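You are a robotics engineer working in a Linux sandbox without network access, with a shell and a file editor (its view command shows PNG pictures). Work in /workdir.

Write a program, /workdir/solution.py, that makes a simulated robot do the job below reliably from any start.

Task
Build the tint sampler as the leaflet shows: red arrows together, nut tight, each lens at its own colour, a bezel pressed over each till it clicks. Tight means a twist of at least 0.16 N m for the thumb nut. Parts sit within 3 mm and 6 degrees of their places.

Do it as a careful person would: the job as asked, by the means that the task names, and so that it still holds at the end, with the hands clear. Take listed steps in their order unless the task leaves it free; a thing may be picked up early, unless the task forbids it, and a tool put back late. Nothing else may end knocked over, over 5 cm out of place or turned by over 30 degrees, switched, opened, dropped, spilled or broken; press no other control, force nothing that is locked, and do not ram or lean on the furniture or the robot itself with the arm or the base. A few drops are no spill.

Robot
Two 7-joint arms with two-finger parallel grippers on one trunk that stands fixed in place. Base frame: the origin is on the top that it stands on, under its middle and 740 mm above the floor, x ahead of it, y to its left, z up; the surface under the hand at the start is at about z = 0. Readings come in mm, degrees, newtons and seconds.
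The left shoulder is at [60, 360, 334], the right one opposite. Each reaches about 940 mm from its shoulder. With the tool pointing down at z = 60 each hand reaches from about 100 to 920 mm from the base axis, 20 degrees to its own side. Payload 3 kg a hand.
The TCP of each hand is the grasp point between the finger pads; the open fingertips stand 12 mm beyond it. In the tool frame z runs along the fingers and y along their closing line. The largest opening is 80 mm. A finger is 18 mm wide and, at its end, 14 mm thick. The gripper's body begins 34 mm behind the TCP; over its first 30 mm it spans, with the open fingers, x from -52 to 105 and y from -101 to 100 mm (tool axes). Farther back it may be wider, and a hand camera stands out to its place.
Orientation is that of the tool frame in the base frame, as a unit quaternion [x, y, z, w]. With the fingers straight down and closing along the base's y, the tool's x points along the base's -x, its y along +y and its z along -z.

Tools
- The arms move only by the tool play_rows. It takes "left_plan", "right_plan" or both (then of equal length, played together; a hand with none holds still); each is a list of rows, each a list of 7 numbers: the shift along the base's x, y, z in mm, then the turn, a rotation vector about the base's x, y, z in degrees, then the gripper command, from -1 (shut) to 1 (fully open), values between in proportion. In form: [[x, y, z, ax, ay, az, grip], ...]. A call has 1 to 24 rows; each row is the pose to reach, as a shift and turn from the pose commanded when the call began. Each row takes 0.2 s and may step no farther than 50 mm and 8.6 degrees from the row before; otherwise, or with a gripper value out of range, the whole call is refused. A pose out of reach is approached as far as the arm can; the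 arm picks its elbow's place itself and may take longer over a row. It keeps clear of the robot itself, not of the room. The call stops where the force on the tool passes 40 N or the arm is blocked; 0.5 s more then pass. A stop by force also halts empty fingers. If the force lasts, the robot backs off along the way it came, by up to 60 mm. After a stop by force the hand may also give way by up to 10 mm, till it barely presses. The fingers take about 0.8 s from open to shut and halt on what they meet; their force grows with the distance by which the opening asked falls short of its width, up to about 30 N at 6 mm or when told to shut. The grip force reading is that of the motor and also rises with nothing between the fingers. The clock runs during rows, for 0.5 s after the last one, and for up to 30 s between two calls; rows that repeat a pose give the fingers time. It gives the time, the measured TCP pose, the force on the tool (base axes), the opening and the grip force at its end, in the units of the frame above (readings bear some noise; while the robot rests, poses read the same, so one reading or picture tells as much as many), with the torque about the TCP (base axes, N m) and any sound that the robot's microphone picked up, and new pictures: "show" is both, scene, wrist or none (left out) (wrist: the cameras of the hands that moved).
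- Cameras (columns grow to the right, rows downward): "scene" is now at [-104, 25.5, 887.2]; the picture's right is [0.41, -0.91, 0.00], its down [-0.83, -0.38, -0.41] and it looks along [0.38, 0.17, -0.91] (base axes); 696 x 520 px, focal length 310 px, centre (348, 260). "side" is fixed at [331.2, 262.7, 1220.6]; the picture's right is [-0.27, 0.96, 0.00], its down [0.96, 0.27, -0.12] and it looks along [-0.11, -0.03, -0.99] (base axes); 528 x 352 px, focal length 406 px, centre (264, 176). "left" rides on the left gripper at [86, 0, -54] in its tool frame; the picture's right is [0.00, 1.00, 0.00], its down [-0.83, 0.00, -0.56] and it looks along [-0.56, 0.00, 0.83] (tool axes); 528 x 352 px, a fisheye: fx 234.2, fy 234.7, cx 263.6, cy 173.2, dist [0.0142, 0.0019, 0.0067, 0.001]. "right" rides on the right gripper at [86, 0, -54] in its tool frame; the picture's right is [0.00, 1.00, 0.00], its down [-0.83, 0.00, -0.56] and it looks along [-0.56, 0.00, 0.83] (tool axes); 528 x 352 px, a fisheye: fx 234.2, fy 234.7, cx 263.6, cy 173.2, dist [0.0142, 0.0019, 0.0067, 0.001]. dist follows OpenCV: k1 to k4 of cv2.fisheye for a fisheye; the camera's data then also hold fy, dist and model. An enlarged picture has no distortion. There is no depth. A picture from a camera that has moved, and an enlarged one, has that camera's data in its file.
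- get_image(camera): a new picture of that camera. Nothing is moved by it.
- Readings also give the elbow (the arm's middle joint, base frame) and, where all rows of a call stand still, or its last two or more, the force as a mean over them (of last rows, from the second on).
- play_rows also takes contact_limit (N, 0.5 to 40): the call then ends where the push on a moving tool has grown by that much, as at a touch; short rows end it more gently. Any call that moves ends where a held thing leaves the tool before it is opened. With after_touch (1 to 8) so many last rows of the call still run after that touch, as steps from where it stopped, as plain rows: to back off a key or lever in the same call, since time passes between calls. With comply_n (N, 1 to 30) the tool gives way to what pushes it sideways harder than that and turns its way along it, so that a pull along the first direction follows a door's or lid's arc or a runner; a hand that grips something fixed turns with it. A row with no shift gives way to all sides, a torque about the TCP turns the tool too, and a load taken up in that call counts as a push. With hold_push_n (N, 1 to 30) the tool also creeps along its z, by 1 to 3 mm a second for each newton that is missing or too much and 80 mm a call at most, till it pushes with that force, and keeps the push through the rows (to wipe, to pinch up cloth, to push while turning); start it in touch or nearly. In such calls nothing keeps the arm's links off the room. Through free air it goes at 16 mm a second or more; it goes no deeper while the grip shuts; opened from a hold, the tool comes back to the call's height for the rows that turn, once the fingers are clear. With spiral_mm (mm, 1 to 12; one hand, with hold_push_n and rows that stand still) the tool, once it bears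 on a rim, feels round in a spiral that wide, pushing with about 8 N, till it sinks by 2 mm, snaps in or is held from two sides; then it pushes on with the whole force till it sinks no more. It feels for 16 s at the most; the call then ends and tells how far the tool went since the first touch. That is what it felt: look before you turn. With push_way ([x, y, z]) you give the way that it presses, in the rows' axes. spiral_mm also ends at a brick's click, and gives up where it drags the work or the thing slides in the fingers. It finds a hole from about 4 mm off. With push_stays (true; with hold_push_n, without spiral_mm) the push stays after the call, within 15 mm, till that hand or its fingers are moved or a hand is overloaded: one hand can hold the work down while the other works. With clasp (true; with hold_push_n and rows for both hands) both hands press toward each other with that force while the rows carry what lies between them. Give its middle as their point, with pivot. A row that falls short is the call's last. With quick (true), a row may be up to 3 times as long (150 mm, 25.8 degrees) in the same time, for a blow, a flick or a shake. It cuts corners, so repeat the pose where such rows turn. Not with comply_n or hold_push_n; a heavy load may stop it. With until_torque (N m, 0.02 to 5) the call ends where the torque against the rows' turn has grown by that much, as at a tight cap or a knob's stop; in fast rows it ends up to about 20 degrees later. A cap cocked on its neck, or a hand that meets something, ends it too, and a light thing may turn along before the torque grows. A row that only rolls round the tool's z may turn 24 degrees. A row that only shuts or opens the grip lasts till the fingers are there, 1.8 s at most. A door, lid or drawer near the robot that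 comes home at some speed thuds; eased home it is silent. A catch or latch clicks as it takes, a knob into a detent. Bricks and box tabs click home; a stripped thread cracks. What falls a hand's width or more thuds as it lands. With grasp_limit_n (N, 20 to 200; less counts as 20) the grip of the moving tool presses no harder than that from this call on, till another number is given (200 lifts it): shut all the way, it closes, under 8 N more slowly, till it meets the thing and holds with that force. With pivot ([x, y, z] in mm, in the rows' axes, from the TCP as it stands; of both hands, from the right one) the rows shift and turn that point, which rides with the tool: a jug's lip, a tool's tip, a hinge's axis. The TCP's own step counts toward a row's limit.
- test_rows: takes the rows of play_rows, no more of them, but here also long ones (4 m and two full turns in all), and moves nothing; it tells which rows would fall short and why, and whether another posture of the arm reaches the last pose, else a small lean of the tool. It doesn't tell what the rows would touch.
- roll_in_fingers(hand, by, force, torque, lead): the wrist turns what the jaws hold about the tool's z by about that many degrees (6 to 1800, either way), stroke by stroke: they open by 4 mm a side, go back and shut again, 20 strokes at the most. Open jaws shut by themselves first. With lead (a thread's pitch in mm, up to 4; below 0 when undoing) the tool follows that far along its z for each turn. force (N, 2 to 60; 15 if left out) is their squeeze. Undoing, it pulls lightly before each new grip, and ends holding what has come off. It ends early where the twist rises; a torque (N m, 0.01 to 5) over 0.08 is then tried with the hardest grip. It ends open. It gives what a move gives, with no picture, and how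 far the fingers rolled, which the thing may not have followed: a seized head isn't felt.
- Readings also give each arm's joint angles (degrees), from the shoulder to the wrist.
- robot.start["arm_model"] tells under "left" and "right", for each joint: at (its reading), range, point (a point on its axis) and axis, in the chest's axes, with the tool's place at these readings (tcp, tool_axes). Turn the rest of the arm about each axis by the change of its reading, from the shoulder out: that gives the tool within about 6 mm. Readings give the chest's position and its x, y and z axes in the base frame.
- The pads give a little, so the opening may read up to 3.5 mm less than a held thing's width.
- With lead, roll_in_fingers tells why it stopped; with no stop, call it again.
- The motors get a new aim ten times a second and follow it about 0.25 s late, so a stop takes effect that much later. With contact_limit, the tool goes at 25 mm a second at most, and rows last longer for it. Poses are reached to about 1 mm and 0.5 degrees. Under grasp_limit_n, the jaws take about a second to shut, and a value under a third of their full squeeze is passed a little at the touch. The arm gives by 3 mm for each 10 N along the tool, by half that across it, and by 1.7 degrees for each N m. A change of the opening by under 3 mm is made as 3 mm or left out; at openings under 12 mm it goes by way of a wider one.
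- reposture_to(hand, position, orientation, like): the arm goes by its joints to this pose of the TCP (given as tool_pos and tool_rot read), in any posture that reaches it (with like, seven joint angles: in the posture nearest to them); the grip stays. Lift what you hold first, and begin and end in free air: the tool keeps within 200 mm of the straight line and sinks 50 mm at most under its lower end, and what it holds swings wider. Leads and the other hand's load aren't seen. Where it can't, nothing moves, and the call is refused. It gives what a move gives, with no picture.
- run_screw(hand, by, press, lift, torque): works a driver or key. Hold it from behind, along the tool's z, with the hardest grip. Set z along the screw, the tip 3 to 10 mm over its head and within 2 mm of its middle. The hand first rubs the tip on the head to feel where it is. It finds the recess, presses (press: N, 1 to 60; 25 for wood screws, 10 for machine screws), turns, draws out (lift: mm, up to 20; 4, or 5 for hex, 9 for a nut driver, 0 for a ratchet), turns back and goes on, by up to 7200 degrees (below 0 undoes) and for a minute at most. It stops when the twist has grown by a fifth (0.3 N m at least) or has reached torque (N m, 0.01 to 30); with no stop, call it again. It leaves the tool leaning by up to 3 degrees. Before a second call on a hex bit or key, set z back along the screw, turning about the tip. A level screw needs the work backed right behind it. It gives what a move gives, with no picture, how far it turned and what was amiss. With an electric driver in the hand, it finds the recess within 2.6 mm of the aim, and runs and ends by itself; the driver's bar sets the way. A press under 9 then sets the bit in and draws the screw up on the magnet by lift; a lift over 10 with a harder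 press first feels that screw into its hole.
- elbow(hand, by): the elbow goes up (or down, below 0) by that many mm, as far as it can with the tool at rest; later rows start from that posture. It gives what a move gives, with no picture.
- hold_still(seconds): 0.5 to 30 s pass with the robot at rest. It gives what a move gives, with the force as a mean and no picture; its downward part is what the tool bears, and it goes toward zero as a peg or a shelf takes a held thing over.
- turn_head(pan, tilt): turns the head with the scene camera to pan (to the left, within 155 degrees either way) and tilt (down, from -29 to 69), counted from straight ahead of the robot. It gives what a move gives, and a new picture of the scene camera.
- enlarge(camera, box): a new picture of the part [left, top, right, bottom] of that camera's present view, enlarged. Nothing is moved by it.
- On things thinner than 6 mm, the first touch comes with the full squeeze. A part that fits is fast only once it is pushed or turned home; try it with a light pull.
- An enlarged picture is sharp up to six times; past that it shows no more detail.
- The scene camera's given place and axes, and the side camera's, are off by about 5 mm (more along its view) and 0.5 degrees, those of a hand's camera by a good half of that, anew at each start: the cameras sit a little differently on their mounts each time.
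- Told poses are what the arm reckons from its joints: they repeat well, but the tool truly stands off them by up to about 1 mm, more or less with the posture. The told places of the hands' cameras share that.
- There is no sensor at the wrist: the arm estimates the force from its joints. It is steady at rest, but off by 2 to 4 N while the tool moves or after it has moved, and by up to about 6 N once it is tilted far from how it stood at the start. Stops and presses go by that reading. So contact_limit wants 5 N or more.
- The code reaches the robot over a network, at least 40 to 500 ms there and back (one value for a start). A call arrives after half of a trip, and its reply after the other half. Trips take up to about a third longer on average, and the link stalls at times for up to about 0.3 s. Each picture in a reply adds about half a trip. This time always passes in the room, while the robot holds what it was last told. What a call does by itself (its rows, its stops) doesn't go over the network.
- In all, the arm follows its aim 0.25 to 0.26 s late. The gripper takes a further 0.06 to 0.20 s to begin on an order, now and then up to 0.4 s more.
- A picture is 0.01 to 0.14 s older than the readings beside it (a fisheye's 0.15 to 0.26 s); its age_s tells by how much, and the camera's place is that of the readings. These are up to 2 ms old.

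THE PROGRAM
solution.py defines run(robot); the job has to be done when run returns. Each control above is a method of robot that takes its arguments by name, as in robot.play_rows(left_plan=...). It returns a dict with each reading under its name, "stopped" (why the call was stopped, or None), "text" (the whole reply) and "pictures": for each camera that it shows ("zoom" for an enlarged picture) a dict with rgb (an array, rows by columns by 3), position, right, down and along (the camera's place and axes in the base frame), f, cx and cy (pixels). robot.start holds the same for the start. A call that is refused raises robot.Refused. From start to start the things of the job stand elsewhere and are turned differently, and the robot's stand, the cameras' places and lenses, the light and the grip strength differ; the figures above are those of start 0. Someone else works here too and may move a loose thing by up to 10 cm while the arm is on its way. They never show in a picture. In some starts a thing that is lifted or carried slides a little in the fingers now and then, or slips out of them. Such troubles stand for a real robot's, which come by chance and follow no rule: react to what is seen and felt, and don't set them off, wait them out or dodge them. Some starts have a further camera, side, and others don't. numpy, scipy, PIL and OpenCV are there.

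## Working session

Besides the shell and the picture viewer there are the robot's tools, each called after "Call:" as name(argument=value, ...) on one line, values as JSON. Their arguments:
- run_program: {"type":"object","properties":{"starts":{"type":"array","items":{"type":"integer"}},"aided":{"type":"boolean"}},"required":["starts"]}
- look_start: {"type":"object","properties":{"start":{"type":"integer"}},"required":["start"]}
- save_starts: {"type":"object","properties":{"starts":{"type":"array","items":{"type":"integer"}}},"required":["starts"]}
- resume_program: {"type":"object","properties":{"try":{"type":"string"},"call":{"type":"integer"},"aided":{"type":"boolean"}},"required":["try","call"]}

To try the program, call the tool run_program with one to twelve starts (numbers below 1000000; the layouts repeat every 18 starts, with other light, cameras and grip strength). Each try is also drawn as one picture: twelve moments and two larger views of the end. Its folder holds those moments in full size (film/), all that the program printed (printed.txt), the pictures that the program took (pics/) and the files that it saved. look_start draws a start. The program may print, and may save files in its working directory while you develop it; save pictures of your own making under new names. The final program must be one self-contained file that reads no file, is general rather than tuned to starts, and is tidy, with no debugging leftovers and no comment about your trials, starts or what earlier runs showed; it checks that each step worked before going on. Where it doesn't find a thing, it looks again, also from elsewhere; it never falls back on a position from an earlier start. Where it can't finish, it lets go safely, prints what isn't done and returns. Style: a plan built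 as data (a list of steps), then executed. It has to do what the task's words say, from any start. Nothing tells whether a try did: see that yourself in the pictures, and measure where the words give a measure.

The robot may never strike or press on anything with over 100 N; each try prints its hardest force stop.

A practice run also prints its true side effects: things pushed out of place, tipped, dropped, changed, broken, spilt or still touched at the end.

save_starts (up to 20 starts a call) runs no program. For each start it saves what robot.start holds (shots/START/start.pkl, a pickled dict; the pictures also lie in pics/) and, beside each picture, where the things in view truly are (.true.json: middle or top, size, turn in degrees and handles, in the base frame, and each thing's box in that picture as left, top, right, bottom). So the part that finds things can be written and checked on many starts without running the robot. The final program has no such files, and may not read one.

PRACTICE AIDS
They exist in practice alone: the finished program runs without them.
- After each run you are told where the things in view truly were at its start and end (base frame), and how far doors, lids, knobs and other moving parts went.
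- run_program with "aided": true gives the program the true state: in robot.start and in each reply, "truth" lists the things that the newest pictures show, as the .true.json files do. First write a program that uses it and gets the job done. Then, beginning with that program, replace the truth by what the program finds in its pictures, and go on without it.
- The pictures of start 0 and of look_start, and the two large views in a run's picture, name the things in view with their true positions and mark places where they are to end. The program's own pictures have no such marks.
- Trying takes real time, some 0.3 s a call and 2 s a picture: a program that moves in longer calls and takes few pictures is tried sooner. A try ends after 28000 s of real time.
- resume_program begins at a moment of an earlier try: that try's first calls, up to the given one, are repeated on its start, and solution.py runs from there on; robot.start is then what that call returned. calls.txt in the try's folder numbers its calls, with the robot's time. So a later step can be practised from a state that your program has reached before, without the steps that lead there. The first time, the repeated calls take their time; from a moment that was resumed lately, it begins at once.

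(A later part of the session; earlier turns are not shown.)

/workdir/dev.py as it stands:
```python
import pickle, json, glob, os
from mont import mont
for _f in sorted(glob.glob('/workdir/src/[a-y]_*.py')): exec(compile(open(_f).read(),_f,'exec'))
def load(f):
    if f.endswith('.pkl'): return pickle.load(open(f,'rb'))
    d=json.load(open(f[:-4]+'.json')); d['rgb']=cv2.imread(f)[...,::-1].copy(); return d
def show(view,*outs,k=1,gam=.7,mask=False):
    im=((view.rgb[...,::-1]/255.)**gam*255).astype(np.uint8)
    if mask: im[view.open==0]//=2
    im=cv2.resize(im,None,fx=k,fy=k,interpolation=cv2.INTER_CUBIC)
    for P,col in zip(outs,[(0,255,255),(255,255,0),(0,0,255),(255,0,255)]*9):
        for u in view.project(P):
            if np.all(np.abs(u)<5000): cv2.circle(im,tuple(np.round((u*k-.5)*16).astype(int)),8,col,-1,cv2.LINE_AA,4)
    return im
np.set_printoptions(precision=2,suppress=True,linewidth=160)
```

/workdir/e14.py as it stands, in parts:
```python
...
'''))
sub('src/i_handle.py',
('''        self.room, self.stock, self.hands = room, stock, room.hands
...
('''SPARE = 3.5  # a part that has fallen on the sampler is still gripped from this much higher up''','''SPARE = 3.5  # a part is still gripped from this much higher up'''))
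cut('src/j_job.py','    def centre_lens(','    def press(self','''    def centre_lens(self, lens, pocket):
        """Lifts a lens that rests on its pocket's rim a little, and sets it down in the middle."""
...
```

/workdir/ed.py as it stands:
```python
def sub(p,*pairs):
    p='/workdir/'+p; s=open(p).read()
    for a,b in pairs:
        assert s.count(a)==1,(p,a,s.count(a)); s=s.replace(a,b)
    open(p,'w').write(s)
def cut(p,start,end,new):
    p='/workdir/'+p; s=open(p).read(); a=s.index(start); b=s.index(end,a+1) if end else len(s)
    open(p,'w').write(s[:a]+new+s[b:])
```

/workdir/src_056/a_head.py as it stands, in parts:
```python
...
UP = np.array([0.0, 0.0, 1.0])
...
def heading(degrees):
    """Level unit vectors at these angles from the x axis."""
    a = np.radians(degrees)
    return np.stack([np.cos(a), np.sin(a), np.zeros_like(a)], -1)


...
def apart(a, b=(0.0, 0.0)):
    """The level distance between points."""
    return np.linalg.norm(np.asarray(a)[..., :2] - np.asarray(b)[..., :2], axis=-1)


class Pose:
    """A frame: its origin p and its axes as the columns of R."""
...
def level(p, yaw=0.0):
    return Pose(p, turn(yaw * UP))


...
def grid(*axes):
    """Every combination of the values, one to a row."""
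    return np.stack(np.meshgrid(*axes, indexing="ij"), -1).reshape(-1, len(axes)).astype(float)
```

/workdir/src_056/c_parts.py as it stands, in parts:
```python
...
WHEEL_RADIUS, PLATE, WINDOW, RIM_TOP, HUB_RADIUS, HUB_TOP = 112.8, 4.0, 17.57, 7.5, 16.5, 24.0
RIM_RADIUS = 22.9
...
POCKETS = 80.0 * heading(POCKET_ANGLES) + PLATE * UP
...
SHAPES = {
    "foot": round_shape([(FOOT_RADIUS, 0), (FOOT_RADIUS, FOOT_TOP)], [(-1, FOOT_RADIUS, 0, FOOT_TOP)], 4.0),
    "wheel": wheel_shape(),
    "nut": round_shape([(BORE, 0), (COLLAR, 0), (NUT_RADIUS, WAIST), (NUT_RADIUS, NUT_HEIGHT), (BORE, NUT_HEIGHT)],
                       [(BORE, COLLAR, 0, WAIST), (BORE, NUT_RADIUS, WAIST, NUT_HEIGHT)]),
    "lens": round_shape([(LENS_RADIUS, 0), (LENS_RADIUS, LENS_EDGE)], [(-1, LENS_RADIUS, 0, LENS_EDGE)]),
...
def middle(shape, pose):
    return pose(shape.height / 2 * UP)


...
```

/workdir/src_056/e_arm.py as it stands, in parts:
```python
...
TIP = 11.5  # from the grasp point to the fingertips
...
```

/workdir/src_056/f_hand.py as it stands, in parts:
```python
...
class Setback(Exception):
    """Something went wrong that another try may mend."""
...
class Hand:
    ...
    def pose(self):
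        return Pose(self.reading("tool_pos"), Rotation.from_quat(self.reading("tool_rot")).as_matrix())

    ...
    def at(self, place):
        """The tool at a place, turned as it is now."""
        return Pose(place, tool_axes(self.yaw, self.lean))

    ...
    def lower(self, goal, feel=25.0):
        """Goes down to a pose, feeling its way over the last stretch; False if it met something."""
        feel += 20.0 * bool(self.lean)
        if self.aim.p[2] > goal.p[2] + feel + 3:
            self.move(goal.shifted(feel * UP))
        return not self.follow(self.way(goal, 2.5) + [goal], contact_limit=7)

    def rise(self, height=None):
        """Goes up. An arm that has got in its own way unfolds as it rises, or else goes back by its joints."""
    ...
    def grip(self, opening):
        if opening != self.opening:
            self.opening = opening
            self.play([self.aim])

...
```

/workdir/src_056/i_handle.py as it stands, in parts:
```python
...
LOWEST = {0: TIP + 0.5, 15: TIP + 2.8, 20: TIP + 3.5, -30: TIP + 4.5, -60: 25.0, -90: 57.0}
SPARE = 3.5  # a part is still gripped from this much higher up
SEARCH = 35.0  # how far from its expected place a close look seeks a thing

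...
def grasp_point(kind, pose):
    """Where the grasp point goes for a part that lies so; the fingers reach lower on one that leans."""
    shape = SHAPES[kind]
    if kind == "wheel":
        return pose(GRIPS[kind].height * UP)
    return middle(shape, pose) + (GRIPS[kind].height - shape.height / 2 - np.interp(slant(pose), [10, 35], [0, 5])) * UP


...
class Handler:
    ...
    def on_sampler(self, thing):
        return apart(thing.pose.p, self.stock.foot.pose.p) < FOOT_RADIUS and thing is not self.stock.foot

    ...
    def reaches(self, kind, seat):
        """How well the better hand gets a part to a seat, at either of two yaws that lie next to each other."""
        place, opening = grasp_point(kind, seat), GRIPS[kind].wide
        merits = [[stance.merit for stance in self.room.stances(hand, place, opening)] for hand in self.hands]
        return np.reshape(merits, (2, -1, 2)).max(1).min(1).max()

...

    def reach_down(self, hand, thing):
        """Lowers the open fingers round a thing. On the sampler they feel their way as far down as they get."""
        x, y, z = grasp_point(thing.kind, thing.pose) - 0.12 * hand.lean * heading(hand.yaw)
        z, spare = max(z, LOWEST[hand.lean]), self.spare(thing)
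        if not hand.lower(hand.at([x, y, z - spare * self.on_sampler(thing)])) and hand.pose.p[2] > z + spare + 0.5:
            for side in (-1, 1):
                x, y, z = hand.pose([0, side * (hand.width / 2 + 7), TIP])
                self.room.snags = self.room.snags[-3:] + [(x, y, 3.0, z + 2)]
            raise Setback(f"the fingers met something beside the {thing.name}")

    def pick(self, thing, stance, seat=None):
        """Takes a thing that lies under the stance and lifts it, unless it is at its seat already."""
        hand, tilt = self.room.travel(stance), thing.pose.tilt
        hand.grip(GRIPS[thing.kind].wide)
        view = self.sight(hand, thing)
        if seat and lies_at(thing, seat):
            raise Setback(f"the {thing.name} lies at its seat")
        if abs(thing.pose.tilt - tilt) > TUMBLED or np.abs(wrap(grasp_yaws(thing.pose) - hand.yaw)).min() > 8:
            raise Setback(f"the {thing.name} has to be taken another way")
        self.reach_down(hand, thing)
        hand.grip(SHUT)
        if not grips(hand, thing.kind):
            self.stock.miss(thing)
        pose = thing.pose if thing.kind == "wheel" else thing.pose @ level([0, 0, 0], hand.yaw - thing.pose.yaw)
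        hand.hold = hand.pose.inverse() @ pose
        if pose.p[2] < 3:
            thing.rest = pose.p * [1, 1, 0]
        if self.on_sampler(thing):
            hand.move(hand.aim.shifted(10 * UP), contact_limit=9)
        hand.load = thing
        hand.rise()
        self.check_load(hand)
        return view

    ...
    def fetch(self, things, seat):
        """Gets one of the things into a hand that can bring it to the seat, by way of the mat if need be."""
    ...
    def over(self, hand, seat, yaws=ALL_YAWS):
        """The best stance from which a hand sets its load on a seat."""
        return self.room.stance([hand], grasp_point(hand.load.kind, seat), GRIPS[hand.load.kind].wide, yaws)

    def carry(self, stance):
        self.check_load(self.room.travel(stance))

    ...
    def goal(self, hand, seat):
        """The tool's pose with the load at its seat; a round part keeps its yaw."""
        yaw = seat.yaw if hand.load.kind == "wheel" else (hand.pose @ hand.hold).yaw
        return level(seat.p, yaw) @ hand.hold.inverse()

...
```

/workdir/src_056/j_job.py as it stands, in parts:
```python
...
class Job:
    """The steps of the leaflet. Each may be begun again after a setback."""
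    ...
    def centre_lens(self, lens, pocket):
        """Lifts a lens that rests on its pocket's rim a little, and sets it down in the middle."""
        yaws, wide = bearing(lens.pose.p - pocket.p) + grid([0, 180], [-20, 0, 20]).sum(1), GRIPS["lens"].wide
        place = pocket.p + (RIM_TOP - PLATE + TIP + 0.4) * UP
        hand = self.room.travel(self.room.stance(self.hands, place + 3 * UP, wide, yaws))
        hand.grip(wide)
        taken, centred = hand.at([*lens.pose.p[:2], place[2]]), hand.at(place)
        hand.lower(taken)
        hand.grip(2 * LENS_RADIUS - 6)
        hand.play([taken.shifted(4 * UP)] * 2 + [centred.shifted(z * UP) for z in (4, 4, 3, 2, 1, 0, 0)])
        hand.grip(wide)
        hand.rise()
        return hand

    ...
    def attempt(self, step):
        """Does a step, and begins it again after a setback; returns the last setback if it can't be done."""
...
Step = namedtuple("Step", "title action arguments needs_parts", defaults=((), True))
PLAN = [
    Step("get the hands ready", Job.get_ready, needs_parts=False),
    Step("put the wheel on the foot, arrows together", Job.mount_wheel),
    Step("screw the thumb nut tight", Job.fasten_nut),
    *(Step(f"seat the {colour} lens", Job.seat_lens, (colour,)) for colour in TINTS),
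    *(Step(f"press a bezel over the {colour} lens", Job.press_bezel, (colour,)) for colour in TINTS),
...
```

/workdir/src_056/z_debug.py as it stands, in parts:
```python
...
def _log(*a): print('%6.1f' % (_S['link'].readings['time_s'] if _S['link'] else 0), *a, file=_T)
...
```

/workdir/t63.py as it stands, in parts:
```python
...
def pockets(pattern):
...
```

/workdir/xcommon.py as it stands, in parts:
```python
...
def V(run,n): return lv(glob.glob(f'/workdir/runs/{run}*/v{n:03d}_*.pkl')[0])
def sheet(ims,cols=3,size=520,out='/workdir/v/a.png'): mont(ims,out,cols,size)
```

```bash
cd /workdir && cat > e19.py <<'E'
from ed import *
cut('src/i_handle.py','    def reach_down','    def pick(','''    def rim_in_way(self, hand, thing):
        """Whether a finger has to pass a pocket's rim as it shuts on a thing."""
        shape = SHAPES[thing.kind]
        path = grid([-8, 0, 8], np.outer([-1, 1], shape.radius + np.array([1, 5])).ravel(), [0])
        path = level(middle(shape, thing.pose), hand.yaw)(path)
        return self.stock.wheel.seat and apart(path[:, None], self.stock.wheel.pose(POCKETS)).min() < RIM_RADIUS

    def reach_down(self, hand, thing):
        """Lowers the open fingers round a thing. On the sampler they feel their way as far down as they may."""
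        x, y, z = grasp_point(thing.kind, thing.pose) - 0.12 * hand.lean * heading(hand.yaw)
        z, spare = max(z, LOWEST[hand.lean]), self.spare(thing)
        low = z - spare * self.on_sampler(thing)
        if self.rim_in_way(hand, thing):
            low = max(low, self.stock.wheel.pose.p[2] + OVER_RIM)
        if not hand.lower(hand.at([x, y, low])) and hand.pose.p[2] > z + spare + 0.5:
            for side in (-1, 1):
                x, y, z = hand.pose([0, side * (hand.width / 2 + 7), TIP])
                self.room.snags = self.room.snags[-3:] + [(x, y, 3.0, z + 2)]
            raise Setback(f"the fingers met something beside the {thing.name}")

''')
sub('src/i_handle.py',('''SEARCH = 35.0''','''OVER_RIM = RIM_TOP + TIP + 0.4  # with the grasp point this high over the wheel, the fingertips just clear the rims
SEARCH = 35.0'''))
sub('src/j_job.py',('place = pocket.p + (RIM_TOP - PLATE + TIP + 0.4) * UP','place = pocket.p + (OVER_RIM - PLATE) * UP'))
E
python e19.py
cat > x14.py <<'E'


# ---- practice: leave each lens somewhere on the wheel, as after a slip
TRIES=6
_r14=np.random.default_rng()
def _strand(job,colour):
    H,st,room=job.handler,job.stock,job.room; lens=st.lenses[colour]
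    if lens.pose.p[2]<15 or _S.get(colour): return
    w=st.wheel.pose
    for k in range(200):
        p=w(_r14.uniform(42,100)*heading(np.array(_r14.uniform(0,360))))*[1,1,0]+35*UP
        if apart(p,(w@job.pockets[colour]).p)<25: continue
        if H.reaches('lens',Pose(p))>10: break
    else: return _log('  no place')
    h,_=H.fetch([lens],Pose(p)); H.carry(H.over(h,Pose(p))); h.lower(H.goal(h,Pose(p))); h.grip(56.); _S[colour]=1
    _log('  DROP',colour,p,'off pocket',apart(p,w(POCKETS)).min()); h.load=None; h.rise()
    lens.pose=level(p*[1,1,0]+26*UP+[*_r14.uniform(-25,25,2),0]); st.in_doubt=True
def _try(job,colour):
    if job.attempt(Step(f'seat the {colour} lens',Job.seat_lens,(colour,))):
        _log('  FAILED',colour); raise SystemExit
_plan=[]
for c in ('grey','purple','brown','pink','green','yellow'):
    _plan+=[Step('strand '+c,_strand,(c,)),Step(f'seat the {c} lens',Job.seat_lens,(c,))]
PLAN[3:-2]=_plan
E
sed -i '/^def _try/,+2d' x14.py; python build.py x14.py
```

```text
2091 lines
```

Call:
run_program(starts=[2,7,30])

```text
start 2: the program ran to its end; ended at 1917 s after 820 calls; force stops 0; side effects: none; picture: runs/057_start2/film.png
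truly, at the start (base frame, mm): sampler foot middle [340.0, 180.0, 29.0], turned -90.0 degrees; lens wheel middle [403.0, 507.0, 12.0], turned 179.0 degrees; tinted lens disc middle [300.0, -85.0, 23.0], turned -90.0 degrees; tinted lens disc middle [227.0, -151.0, 23.0], turned -88.0 degrees; tinted lens disc middle [301.0, -226.0, 23.0], turned -88.0 degrees; tinted lens disc middle [238.0, -11.0, 23.0], turned -113.0 degrees; tinted lens disc middle [227.0, -228.0, 23.0], turned -94.0 degrees; tinted lens disc middle [296.0, -158.0, 23.0], turned -81.0 degrees; tinted lens disc middle [230.0, -85.0, 23.0], turned -99.0 degrees; tinted lens disc middle [300.0, -15.0, 23.0], turned -90.0 degrees; thumb nut middle [455.0, 336.0, 8.0], turned -85.0 degrees; bezel ring middle [399.0, 6.0, 5.0], turned -5.0 degrees; bezel ring middle [129.0, 68.0, 5.0], turned -114.0 degrees; bezel ring middle [401.0, -324.0, 5.0], turned 94.0 degrees; bezel ring middle [399.0, -107.0, 5.0], turned 165.0 degrees; bezel ring middle [490.0, -15.0, 5.0], turned 155.0 degrees
truly, at the end (base frame, mm): sampler foot middle [337.0, 178.0, 29.0], turned -90.0 degrees; lens wheel middle [337.0, 179.0, 34.0], turned -89.0 degrees; tinted lens disc middle [263.0, 147.0, 29.0], turned 92.0 degrees; tinted lens disc middle [308.0, 104.0, 29.0], turned -13.0 degrees; tinted lens disc middle [301.0, -226.0, 23.0], turned -88.0 degrees; tinted lens disc middle [411.0, 150.0, 29.0], turned 12.0 degrees; tinted lens disc middle [410.0, 211.0, 29.0], turned -145.0 degrees; tinted lens disc middle [296.0, -158.0, 23.0], turned -81.0 degrees; tinted lens disc middle [305.0, 252.0, 29.0], turned -52.0 degrees; tinted lens disc middle [262.0, 207.0, 29.0], turned -30.0 degrees; thumb nut middle [337.0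, 178.0, 54.0], turned 104.0 degrees; bezel ring middle [399.0, 6.0, 5.0], turned -5.0 degrees; bezel ring middle [129.0, 68.0, 5.0], turned -114.0 degrees; bezel ring middle [401.0, -324.0, 5.0], turned 94.0 degrees; bezel ring middle [399.0, -107.0, 5.0], turned 165.0 degrees; bezel ring middle [490.0, -15.0, 5.0], turned 155.0 degrees
seat the yellow lens: the yellow lens is not where it was
seat the yellow lens: the yellow lens is not where it was
The tint sampler is built.

start 7: the program ran to its end; ended at 2658 s after 1068 calls; force stops 0; side effects: none; picture: runs/057_start7/film.png
truly, at the start (base frame, mm): sampler foot middle [393.0, 170.0, 29.0], turned 90.0 degrees; lens wheel middle [273.0, 562.0, 12.0], turned 17.0 degrees; tinted lens disc middle [295.0, -79.0, 23.0], turned -89.0 degrees; tinted lens disc middle [238.0, -149.0, 23.0], turned -86.0 degrees; tinted lens disc middle [300.0, -225.0, 23.0], turned -90.0 degrees; tinted lens disc middle [234.0, -10.0, 23.0], turned -95.0 degrees; tinted lens disc middle [234.0, -226.0, 23.0], turned -105.0 degrees; tinted lens disc middle [306.0, -152.0, 23.0], turned -92.0 degrees; tinted lens disc middle [223.0, -86.0, 23.0], turned -89.0 degrees; tinted lens disc middle [305.0, -14.0, 23.0], turned -88.0 degrees; thumb nut middle [489.0, 484.0, 8.0], turned 23.0 degrees; bezel ring middle [375.0, 0.0, 5.0], turned -90.0 degrees; bezel ring middle [195.0, 184.0, 5.0], turned 103.0 degrees; bezel ring middle [412.0, -90.0, 5.0], turned 119.0 degrees; bezel ring middle [94.0, -165.0, 5.0], turned 93.0 degrees; bezel ring middle [629.0, -211.0, 5.0], turned -156.0 degrees
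truly, at the end (base frame, mm): sampler foot middle [392.0, 170.0, 29.0], turned 90.0 degrees; lens wheel middle [392.0, 170.0, 34.0], turned 90.0 degrees; tinted lens disc middle [467.0, 200.0, 29.0], turned -168.0 degrees; tinted lens disc middle [423.0, 244.0, 29.0], turned 65.0 degrees; tinted lens disc middle [300.0, -225.0, 23.0], turned -90.0 degrees; tinted lens disc middle [234.0, -10.0, 23.0], turned -95.0 degrees; tinted lens disc middle [514.0, 105.0, 16.0], turned 17.0 degrees; tinted lens disc middle [306.0, -152.0, 23.0], turned -92.0 degrees; tinted lens disc middle [422.0, 96.0, 29.0], turned -58.0 degrees; tinted lens disc middle [466.0, 139.0, 29.0], turned -87.0 degrees; thumb nut middle [392.0, 170.0, 54.0], turned 141.0 degrees; bezel ring middle [375.0, 0.0, 5.0], turned -90.0 degrees; bezel ring middle [195.0, 184.0, 5.0], turned 103.0 degrees; bezel ring middle [412.0, -90.0, 5.0], turned 119.0 degrees; bezel ring middle [94.0, -165.0, 5.0], turned 93.0 degrees; bezel ring middle [629.0, -211.0, 5.0], turned -156.0 degrees
seat the grey lens: the grey lens is not where it was
seat the green lens: the green lens is not where it was
seat the green lens: the green lens is not where it was
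seat the green lens: the green lens is not where it was
seat the green lens: the green lens is not where it was
seat the green lens: the green lens is not where it was
seat the green lens: the green lens is not where it was
Not done: seat the green lens; strand yellow; seat the yellow lens; leave the sampler facing as it did

start 30: the program ran to its end; ended at 1314 s after 634 calls; force stops 0; side effects: none; picture: runs/057_start30/film.png
truly, at the start (base frame, mm): sampler foot middle [275.0, 165.0, 29.0], turned 179.0 degrees; lens wheel middle [326.0, 532.0, 12.0], turned -108.0 degrees; tinted lens disc middle [300.0, -85.0, 23.0], turned -90.0 degrees; tinted lens disc middle [230.0, -155.0, 23.0], turned -90.0 degrees; tinted lens disc middle [297.0, -230.0, 23.0], turned -82.0 degrees; tinted lens disc middle [230.0, -18.0, 23.0], turned -87.0 degrees; tinted lens disc middle [230.0, -225.0, 23.0], turned -90.0 degrees; tinted lens disc middle [300.0, -155.0, 23.0], turned -90.0 degrees; tinted lens disc middle [230.0, -85.0, 23.0], turned -90.0 degrees; tinted lens disc middle [303.0, -12.0, 23.0], turned -88.0 degrees; thumb nut middle [472.0, 300.0, 8.0], turned -116.0 degrees; bezel ring middle [467.0, -28.0, 5.0], turned -126.0 degrees; bezel ring middle [565.0, -147.0, 5.0], turned 142.0 degrees; bezel ring middle [463.0, -153.0, 5.0], turned 62.0 degrees; bezel ring middle [247.0, -325.0, 5.0], turned -6.0 degrees; bezel ring middle [457.0, 126.0, 5.0], turned -129.0 degrees
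truly, at the end (base frame, mm): sampler foot middle [275.0, 164.0, 29.0], turned 179.0 degrees; lens wheel middle [275.0, 164.0, 34.0], turned 179.0 degrees; tinted lens disc middle [246.0, 239.0, 29.0], turned 15.0 degrees; tinted lens disc middle [202.0, 196.0, 29.0], turned 152.0 degrees; tinted lens disc middle [297.0, -230.0, 23.0], turned -82.0 degrees; tinted lens disc middle [244.0, 91.0, 29.0], turned -42.0 degrees; tinted lens disc middle [305.0, 90.0, 29.0], turned 77.0 degrees; tinted lens disc middle [300.0, -155.0, 23.0], turned -90.0 degrees; tinted lens disc middle [349.0, 194.0, 29.0], turned 136.0 degrees; tinted lens disc middle [307.0, 238.0, 29.0], turned -53.0 degrees; thumb nut middle [275.0, 164.0, 54.0], turned 16.0 degrees; bezel ring middle [467.0, -28.0, 5.0], turned -126.0 degrees; bezel ring middle [565.0, -147.0, 5.0], turned 142.0 degrees; bezel ring middle [463.0, -153.0, 5.0], turned 62.0 degrees; bezel ring middle [247.0, -325.0, 5.0], turned -6.0 degrees; bezel ring middle [457.0, 126.0, 5.0], turned -129.0 degrees
screw the thumb nut tight: the nut is not where it was
seat the pink lens: the pink lens has to be taken another way
The tint sampler is built.
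```

```bash
cd /workdir; grep -n -E "sight .*lens|SETBACK|DROP|STEP|inspect|round|letgo|chamfer|FIT" runs/057_start7/trace.txt | cut -c1-200 | awk '/strand green/{f=1} f' | head -50; echo; grep -n -E "sight .*lens|SETBACK|DROP|STEP|inspect|letgo|FIT" runs/057_start2/trace.txt | cut -c1-200 | awk '/strand yellow/{f=1} f' | head -30; echo;  grep -n -E "sight nut|SETBACK" runs/057_start30/trace.txt | cut -c1-200 | head -8; grep -h DROP runs/057*/trace.txt
```

```text
279:1353.2 == STEP strand green call 579
281:1360.3   sight green lens [ 233.66 -226.35   21.22] yaw -0.0 tilt 0.0 was [ 232.93 -226.01   20.  ] [0.97, 0.98, 0.97] v051_lens
284:1377.7   DROP green [482.47 126.71  35.  ] off pocket 20.38165967985252
285:1379.0 == STEP seat the green lens call 591
289:1382.5   inspect [('foot', 2.0, 393.0, 169.0, 1.0), ('lens', 0.7, 367.0, 8.0, 20.0), ('bezel', 0.72, 376.0, -2.0, 0.0)]
290:1394.6   round 13 weakest [(0.61, 'green lens', 493.0, 148.0, 26.0), (0.79, 'bezel', 90.0, -162.0, 0.0), (0.79, 'bezel', 407.0, -89.0, 0.0)]
292:1420.1   round 13 weakest [(0.61, 'green lens', 493.0, 148.0, 26.0), (0.79, 'bezel', 90.0, -162.0, 0.0), (0.79, 'bezel', 407.0, -89.0, 0.0)]
294:1439.7   round 13 weakest [(0.61, 'green lens', 493.0, 148.0, 26.0), (0.79, 'bezel', 90.0, -162.0, 0.0), (0.79, 'bezel', 407.0, -89.0, 0.0)]
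296:1461.7   round 13 weakest [(0.63, 'green lens', 514.0, 106.0, 20.0), (0.79, 'bezel', 407.0, -89.0, 0.0), (0.81, 'blue lens', 301.0, -150.0, 20.0)]
298:1492.8   round 13 weakest [(0.63, 'green lens', 514.0, 106.0, 20.0), (0.81, 'yellow lens', 231.0, -9.0, 20.0), (0.83, 'bezel', 622.0, -210.0, 0.0)]
300:1522.0   round 13 weakest [(0.63, 'green lens', 514.0, 106.0, 20.0), (0.81, 'yellow lens', 231.0, -9.0, 20.0), (0.83, 'bezel', 622.0, -210.0, 0.0)]
302:1535.5   round 13 weakest [(0.63, 'green lens', 514.0, 106.0, 20.0), (0.81, 'yellow lens', 231.0, -9.0, 20.0), (0.83, 'bezel', 622.0, -210.0, 0.0)]
307:1551.8   sight green lens None was [513.9  106.26  20.  ] [0.23, 0.26, 0.27, 0.24, 0.25, 0.28, 0.34, 0.29, 0.38] v053_lens
308:1551.8    SETBACK the green lens is not where it was call 658
312:1557.0   inspect [('foot', 2.0, 393.0, 170.0, 1.0), ('lens', 0.72, 374.0, 14.0, 20.0), ('lens', 0.65, 372.0, 0.0, 20.0), ('bezel', 0.78, 376.0, 0.0, 0.0)]
313:1571.2   round 13 weakest [(0.46, 'green lens', 514.0, 106.0, 20.0), (0.8, 'bezel', 90.0, -162.0, 0.0), (0.81, 'bezel', 407.0, -89.0, 0.0)]
315:1598.8   round 13 weakest [(0.46, 'green lens', 514.0, 106.0, 20.0), (0.8, 'bezel', 90.0, -162.0, 0.0), (0.81, 'bezel', 407.0, -89.0, 0.0)]
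317:1620.1   round 13 weakest [(0.46, 'green lens', 514.0, 106.0, 20.0), (0.8, 'bezel', 90.0, -162.0, 0.0), (0.81, 'bezel', 407.0, -89.0, 0.0)]
319:1642.8   round 13 weakest [(0.51, 'green lens', 513.0, 106.0, 20.0), (0.81, 'bezel', 407.0, -89.0, 0.0), (0.81, 'blue lens', 301.0, -150.0, 20.0)]
321:1675.6   round 13 weakest [(0.51, 'green lens', 513.0, 106.0, 20.0), (0.81, 'yellow lens', 231.0, -9.0, 20.0), (0.84, 'bezel', 568.0, -54.0, 0.0)]
323:1705.0   round 13 weakest [(0.51, 'green lens', 513.0, 106.0, 20.0), (0.81, 'yellow lens', 231.0, -9.0, 20.0), (0.84, 'bezel', 568.0, -54.0, 0.0)]
325:1718.7   round 13 weakest [(0.51, 'green lens', 513.0, 106.0, 20.0), (0.81, 'yellow lens', 231.0, -9.0, 20.0), (0.84, 'bezel', 568.0, -54.0, 0.0)]
330:1735.7   sight green lens None was [512.92 106.26  20.  ] [0.2, 0.21, 0.19, 0.2, 0.21, 0.21, 0.42, 0.35, 0.35] v055_lens
331:1735.7    SETBACK the green lens is not where it was call 725
335:1741.8   inspect [('foot', 2.0, 393.0, 171.0, 1.0), ('lens', 0.7, 376.0, 9.0, 20.0), ('bezel', 0.64, 376.0, -0.0, 0.0)]
336:1756.3   round 13 weakest [(0.31, 'green lens', 513.0, 106.0, 20.0), (0.79, 'bezel', 407.0, -89.0, 0.0), (0.8, 'bezel', 90.0, -162.0, 0.0)]
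338:1784.5   round 13 weakest [(0.31, 'green lens', 513.0, 106.0, 20.0), (0.79, 'bezel', 407.0, -89.0, 0.0), (0.8, 'bezel', 90.0, -162.0, 0.0)]
340:1806.2   round 13 weakest [(0.31, 'green lens', 513.0, 106.0, 20.0), (0.79, 'bezel', 407.0, -89.0, 0.0), (0.8, 'bezel', 90.0, -162.0, 0.0)]
342:1829.4   round 13 weakest [(0.38, 'green lens', 513.0, 106.0, 20.0), (0.79, 'bezel', 407.0, -89.0, 0.0), (0.8, 'yellow lens', 231.0, -9.0, 20.0)]
344:1863.3   round 13 weakest [(0.38, 'green lens', 513.0, 106.0, 20.0), (0.8, 'yellow lens', 231.0, -9.0, 20.0), (0.83, 'bezel', 453.0, -179.0, 0.0)]
346:1893.5   round 13 weakest [(0.38, 'green lens', 513.0, 106.0, 20.0), (0.8, 'yellow lens', 231.0, -9.0, 20.0), (0.83, 'bezel', 453.0, -179.0, 0.0)]
348:1908.0   round 13 weakest [(0.38, 'green lens', 513.0, 106.0, 20.0), (0.8, 'yellow lens', 231.0, -9.0, 20.0), (0.83, 'bezel', 453.0, -179.0, 0.0)]
353:1924.6   sight green lens None was [512.92 106.26  20.  ] [0.21, 0.22, 0.21, 0.25, 0.25, 0.23, 0.41, 0.38, 0.36] v057_lens
354:1924.6    SETBACK the green lens is not where it was call 792
358:1929.8   inspect [('foot', 2.0, 394.0, 170.0, 1.0), ('lens', 0.73, 369.0, 10.0, 20.0), ('bezel', 0.75, 377.0, -0.0, 0.0), ('bezel', 0.59, 374.0, 13.0, 0.0)]
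359:1943.5   round 13 weakest [(0.16, 'green lens', 513.0, 106.0, 20.0), (0.8, 'bezel', 90.0, -162.0, 0.0), (0.8, 'bezel', 407.0, -89.0, 0.0)]
361:1971.6   round 13 weakest [(0.16, 'green lens', 513.0, 106.0, 20.0), (0.8, 'bezel', 90.0, -162.0, 0.0), (0.8, 'bezel', 407.0, -89.0, 0.0)]
363:1992.5   round 13 weakest [(0.16, 'green lens', 513.0, 106.0, 20.0), (0.8, 'bezel', 90.0, -162.0, 0.0), (0.8, 'bezel', 407.0, -89.0, 0.0)]
365:2016.2   round 13 weakest [(0.22, 'green lens', 513.0, 106.0, 20.0), (0.8, 'bezel', 407.0, -89.0, 0.0), (0.81, 'blue lens', 301.0, -150.0, 20.0)]
367:2049.2   round 13 weakest [(0.22, 'green lens', 513.0, 106.0, 20.0), (0.81, 'yellow lens', 231.0, -9.0, 20.0), (0.84, 'bezel', 568.0, -54.0, 0.0)]
369:2079.6   round 13 weakest [(0.22, 'green lens', 513.0, 106.0, 20.0), (0.81, 'yellow lens', 231.0, -9.0, 20.0), (0.84, 'bezel', 568.0, -54.0, 0.0)]
371:2094.0   round 13 weakest [(0.22, 'green lens', 513.0, 106.0, 20.0), (0.81, 'yellow lens', 231.0, -9.0, 20.0), (0.84, 'bezel', 568.0, -54.0, 0.0)]
376:2110.8   sight green lens None was [512.91 106.27  20.  ] [0.22, 0.21, 0.18, 0.21, 0.22, 0.21, 0.24, 0.4, 0.35] v059_lens
377:2110.8    SETBACK the green lens is not where it was call 859
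381:2117.3   inspect [('foot', 2.0, 393.0, 171.0, 1.0)]
382:2131.4   round 13 weakest [(0.01, 'green lens', 513.0, 106.0, 20.0), (0.79, 'bezel', 407.0, -89.0, 0.0), (0.8, 'bezel', 90.0, -162.0, 0.0)]
384:2158.8   round 13 weakest [(0.01, 'green lens', 513.0, 106.0, 20.0), (0.79, 'bezel', 407.0, -89.0, 0.0), (0.8, 'bezel', 90.0, -162.0, 0.0)]
386:2180.3   round 13 weakest [(0.01, 'green lens', 513.0, 106.0, 20.0), (0.8, 'bezel', 90.0, -162.0, 0.0), (0.8, 'bezel', 409.0, -91.0, 0.0)]
388:2202.8   round 13 weakest [(0.07, 'green lens', 513.0, 106.0, 20.0), (0.8, 'bezel', 409.0, -91.0, 0.0), (0.81, 'bezel', 450.0, -178.0, 0.0)]
390:2235.4   round 13 weakest [(0.07, 'green lens', 513.0, 106.0, 20.0), (0.81, 'yellow lens', 231.0, -9.0, 20.0), (0.84, 'bezel', 622.0, -210.0, 0.0)]

287:1287.5 == STEP strand yellow call 564
289:1294.7   sight yellow lens [237.72 -11.25  20.44] yaw -0.0 tilt 0.0 was [233.88  -8.95  20.  ] [0.98, 0.98, 0.97] v056_lens
292:1312.3   DROP yellow [286.36 261.07  35.  ] off pocket 20.30958065200008
293:1313.8 == STEP seat the yellow lens call 577
297:1317.0   inspect [('foot', 2.0, 336.0, 178.0, 0.0)]
319:1486.3   sight yellow lens None was [303.56 279.08  26.  ] [] v058_lens
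320:1486.3    SETBACK the yellow lens is not where it was call 644
324:1490.5   inspect [('foot', 2.0, 336.0, 178.0, 0.0), ('lens', 0.73, 397.0, 14.0, 20.0), ('bezel', 0.7, 395.0, 11.0, 0.0)]
341:1662.2   sight yellow lens None was [258.02 289.35  20.  ] [0.29, 0.28, 0.27, 0.3, 0.25, 0.28, 0.27, 0.27, 0.26] v060_lens
342:1662.2    SETBACK the yellow lens is not where it was call 711
346:1667.6   inspect [('foot', 2.0, 336.0, 178.0, 0.0)]
362:1841.8   sight yellow lens [261.31 292.81  13.19] yaw 119.9 tilt 41.0 was [258.02 289.35  20.  ] [0.31, 0.35, 0.35, 0.69, 0.87, 0.79, 0.78, 1.0, 0.78] v062_lens
365:1869.3   letgo yellow lens [ 520.6 -400.6   17.9] lean -30 tilt 11 F [-0.4  1.2  0.3]
367:1878.4   sight yellow lens [ 520.97 -401.79    1.13] yaw -0.0 tilt 0.0 was [ 521.84 -402.69    0.  ] [0.97, 0.97, 0.97] v063_lens
379:1907.6   FIT yellow lens [0.59 0.42 3.01] tilt 0.3
380:1907.6 == STEP leave the sampler facing as it did call 808
381:1907.6 == STEP take the hands clear call 808

22:  91.6   sight nut [472.93 299.28  -0.44] yaw -0.0 tilt 0.0 was [475.12 298.69   0.  ] [0.88, 0.89, 0.71, 0.87, 0.88, 0.72, 0.85, 0.82, 0.82, 0.66, 0.65, 0.65, 0.38, 0.52, 0.52] v005_nut
23: 102.1    SETBACK the nut is not where it was call 56
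31: 155.8   sight nut [504.74 370.66  -0.83] yaw 0.0 tilt 0.0 was [505.15 370.27   0.  ] [0.86, 0.87, 0.64, 0.86, 0.86, 0.8, 0.83, 0.7, 0.8, 0.67, 0.65, 0.68, 0.54, 0.47, 0.41] v007_nut
42: 209.8   sight nut [274.82 163.95  52.95] yaw -0.0 tilt 0.6 was [275.11 164.9   55.8 ] [0.76, 0.8, 0.67, 0.83, 0.82, 0.78, 0.46, 0.5, 0.42, 0.63, 0.63] v009_nut
46: 231.7   sight nut [274.79 163.43  51.62] yaw -0.0 tilt 0.8 was [274.82 163.95  52.95] [0.8, 0.73, 0.74, 0.83, 0.83, 0.8, 0.48, 0.48, 0.34, 0.59, 0.61, 0.51] v010_nut
50: 256.6   sight nut [274.92 163.85  51.35] yaw -0.0 tilt 0.0 was [274.79 163.43  51.62] [0.81, 0.78, 0.7, 0.82, 0.79, 0.66, 0.41, 0.44, 0.27, 0.64, 0.64, 0.58, 0.21, 0.38, 0.4] v011_nut
54: 280.0   sight nut [274.81 163.47  50.19] yaw -0.0 tilt 0.6 was [274.92 163.85  51.35] [0.78, 0.78, 0.66, 0.83, 0.79, 0.61, 0.42, 0.27, 0.28, 0.65, 0.63, 0.65, 0.38, 0.21, 0.45] v012_nut
58: 304.4   sight nut [274.9  163.41  49.48] yaw -0.0 tilt 0.6 was [274.81 163.47  50.19] [0.78, 0.77, 0.7, 0.83, 0.8, 0.76, 0.47, 0.4, 0.47, 0.67, 0.62, 0.62, 0.34, 0.38, 0.42] v013_nut
 378.8   DROP grey [335.61 259.02  35.  ] off pocket 29.78868669602092
 636.1   DROP purple [250.03 136.1   35.  ] off pocket 17.500504639904015
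 775.5   DROP brown [248.42 144.39  35.  ] off pocket 15.045061283141733
1026.1   DROP pink [400.2  103.38  35.  ] off pocket 32.978571454978194
1175.1   DROP green [344.41 232.02  35.  ] off pocket 29.556194754108265
1312.3   DROP yellow [286.36 261.07  35.  ] off pocket 20.30958065200008
 439.1   DROP grey [215.75 192.75  35.  ] off pocket 14.390039454037536
 564.9   DROP purple [217.24  89.33  35.  ] off pocket 26.32941701364235
 704.5   DROP brown [342.85 222.33  35.  ] off pocket 29.2421082369874
 945.6   DROP pink [231.15 181.43  35.  ] off pocket 32.7318179435377
1082.8   DROP green [232.58 218.25  35.  ] off pocket 24.776471167446015
1206.9   DROP yellow [315.23  99.22  35.  ] off pocket 13.897159195544607
 390.4   DROP grey [297.22 197.4   35.  ] off pocket 22.528170238924663
 842.9   DROP purple [374.21 261.29  35.  ] off pocket 20.341550115690747
 982.7   DROP brown [387.41 249.24  35.  ] off pocket 25.4147851704909
1241.8   DROP pink [453.55 224.93  35.  ] off pocket 27.39796013010937
1377.7   DROP green [482.47 126.71  35.  ] off pocket 20.38165967985252
```

```bash
cd /workdir && grep -n -E "travel|sight green" runs/057_start7/trace.txt | awk -F: '$1>300' | grep -B1 "sight green" | cut -c1-200;  grep -n -E "travel|sight yellow" runs/057_start2/trace.txt | awk -F: '$1>300' | grep -B1 "sight yellow" | cut -c1-200; cat > t78.py <<'E'
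from xcommon import *
ims=[show(V('057_start7',n)) for n in (52,53,55,57,59,61)]+[show(V('057_start2',n)) for n in (57,58,59,60,61,62)]
sheet(ims,4,450)
E
python t78.py
```

```text
304:1550.4   travel right merit 18.4 [513. 107.  90.] yaw -30 [ 45.  36.   1. 104.  -0.  40.  76.]
307:1551.8   sight green lens None was [513.9  106.26  20.  ] [0.23, 0.26, 0.27, 0.24, 0.25, 0.28, 0.34, 0.29, 0.38] v053_lens
--
327:1734.3   travel right merit 3.2 [512. 106.  90.] yaw -30 [ 45.  36.   1. 104.  -1.  40.  76.]
330:1735.7   sight green lens None was [512.92 106.26  20.  ] [0.2, 0.21, 0.19, 0.2, 0.21, 0.21, 0.42, 0.35, 0.35] v055_lens
--
350:1923.2   travel right merit 0.7 [513. 107.  90.] yaw -30 [ 46.  36.  -0. 104.   0.  40.  76.]
353:1924.6   sight green lens None was [512.92 106.26  20.  ] [0.21, 0.22, 0.21, 0.25, 0.25, 0.23, 0.41, 0.38, 0.36] v057_lens
--
373:2109.4   travel right merit 0.1 [513. 106.  89.] yaw -30 [ 46.  36.  -1. 104.   1.  40.  76.]
376:2110.8   sight green lens None was [512.91 106.27  20.  ] [0.22, 0.21, 0.18, 0.21, 0.22, 0.21, 0.24, 0.4, 0.35] v059_lens
--
396:2295.0   travel right merit 0.0 [512. 106.  90.] yaw -30 [ 46.  36.  -0. 104.   0.  40.  76.]
398:2296.4   sight green lens None was [512.91 106.27  20.  ] [0.21, 0.2, 0.22, 0.22, 0.22, 0.23, 0.41, 0.44, 0.35] v061_lens
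--
418:2478.5   travel right merit 0.0 [513. 107.  90.] yaw -30 [ 45.  36.   1. 104.  -1.  39.  76.]
420:2479.9   sight green lens None was [512.91 107.25  20.  ] [0.23, 0.24, 0.22, 0.23, 0.22, 0.23, 0.41, 0.4, 0.26] v063_lens
312:1484.9   travel right merit 25.6 [303. 279.  89.] yaw -270 [ 68.  41.   2.  95.  -1.  44. -20.]
319:1486.3   sight yellow lens None was [303.56 279.08  26.  ] [] v058_lens
--
339:1660.8   travel right merit 16.7 [258. 289.  90.] yaw -240 [ 71.  40.   2.  96.  -2.  43. -46.]
341:1662.2   sight yellow lens None was [258.02 289.35  20.  ] [0.29, 0.28, 0.27, 0.3, 0.25, 0.28, 0.27, 0.27, 0.26] v060_lens
--
361:1840.4   travel right merit 6.6 [258. 290.  90.] yaw -60 [  29.   60.   56.   92.  -56.   60. -197.]
362:1841.8   sight yellow lens [261.31 292.81  13.19] yaw 119.9 tilt 41.0 was [258.02 289.35  20.  ] [0.31, 0.35, 0.35, 0.69, 0.87, 0.79, 0.78, 1.0, 0.78] v062_lens
--
366:1876.8   travel right merit 31.2 [ 522. -403.   90.] yaw 90 [ -5.  14.  -0. 144.  -0.  22. -95.]
367:1878.4   sight yellow lens [ 520.97 -401.79    1.13] yaw -0.0 tilt 0.0 was [ 521.84 -402.69    0.  ] [0.97, 0.97, 0.97] v063_lens
```

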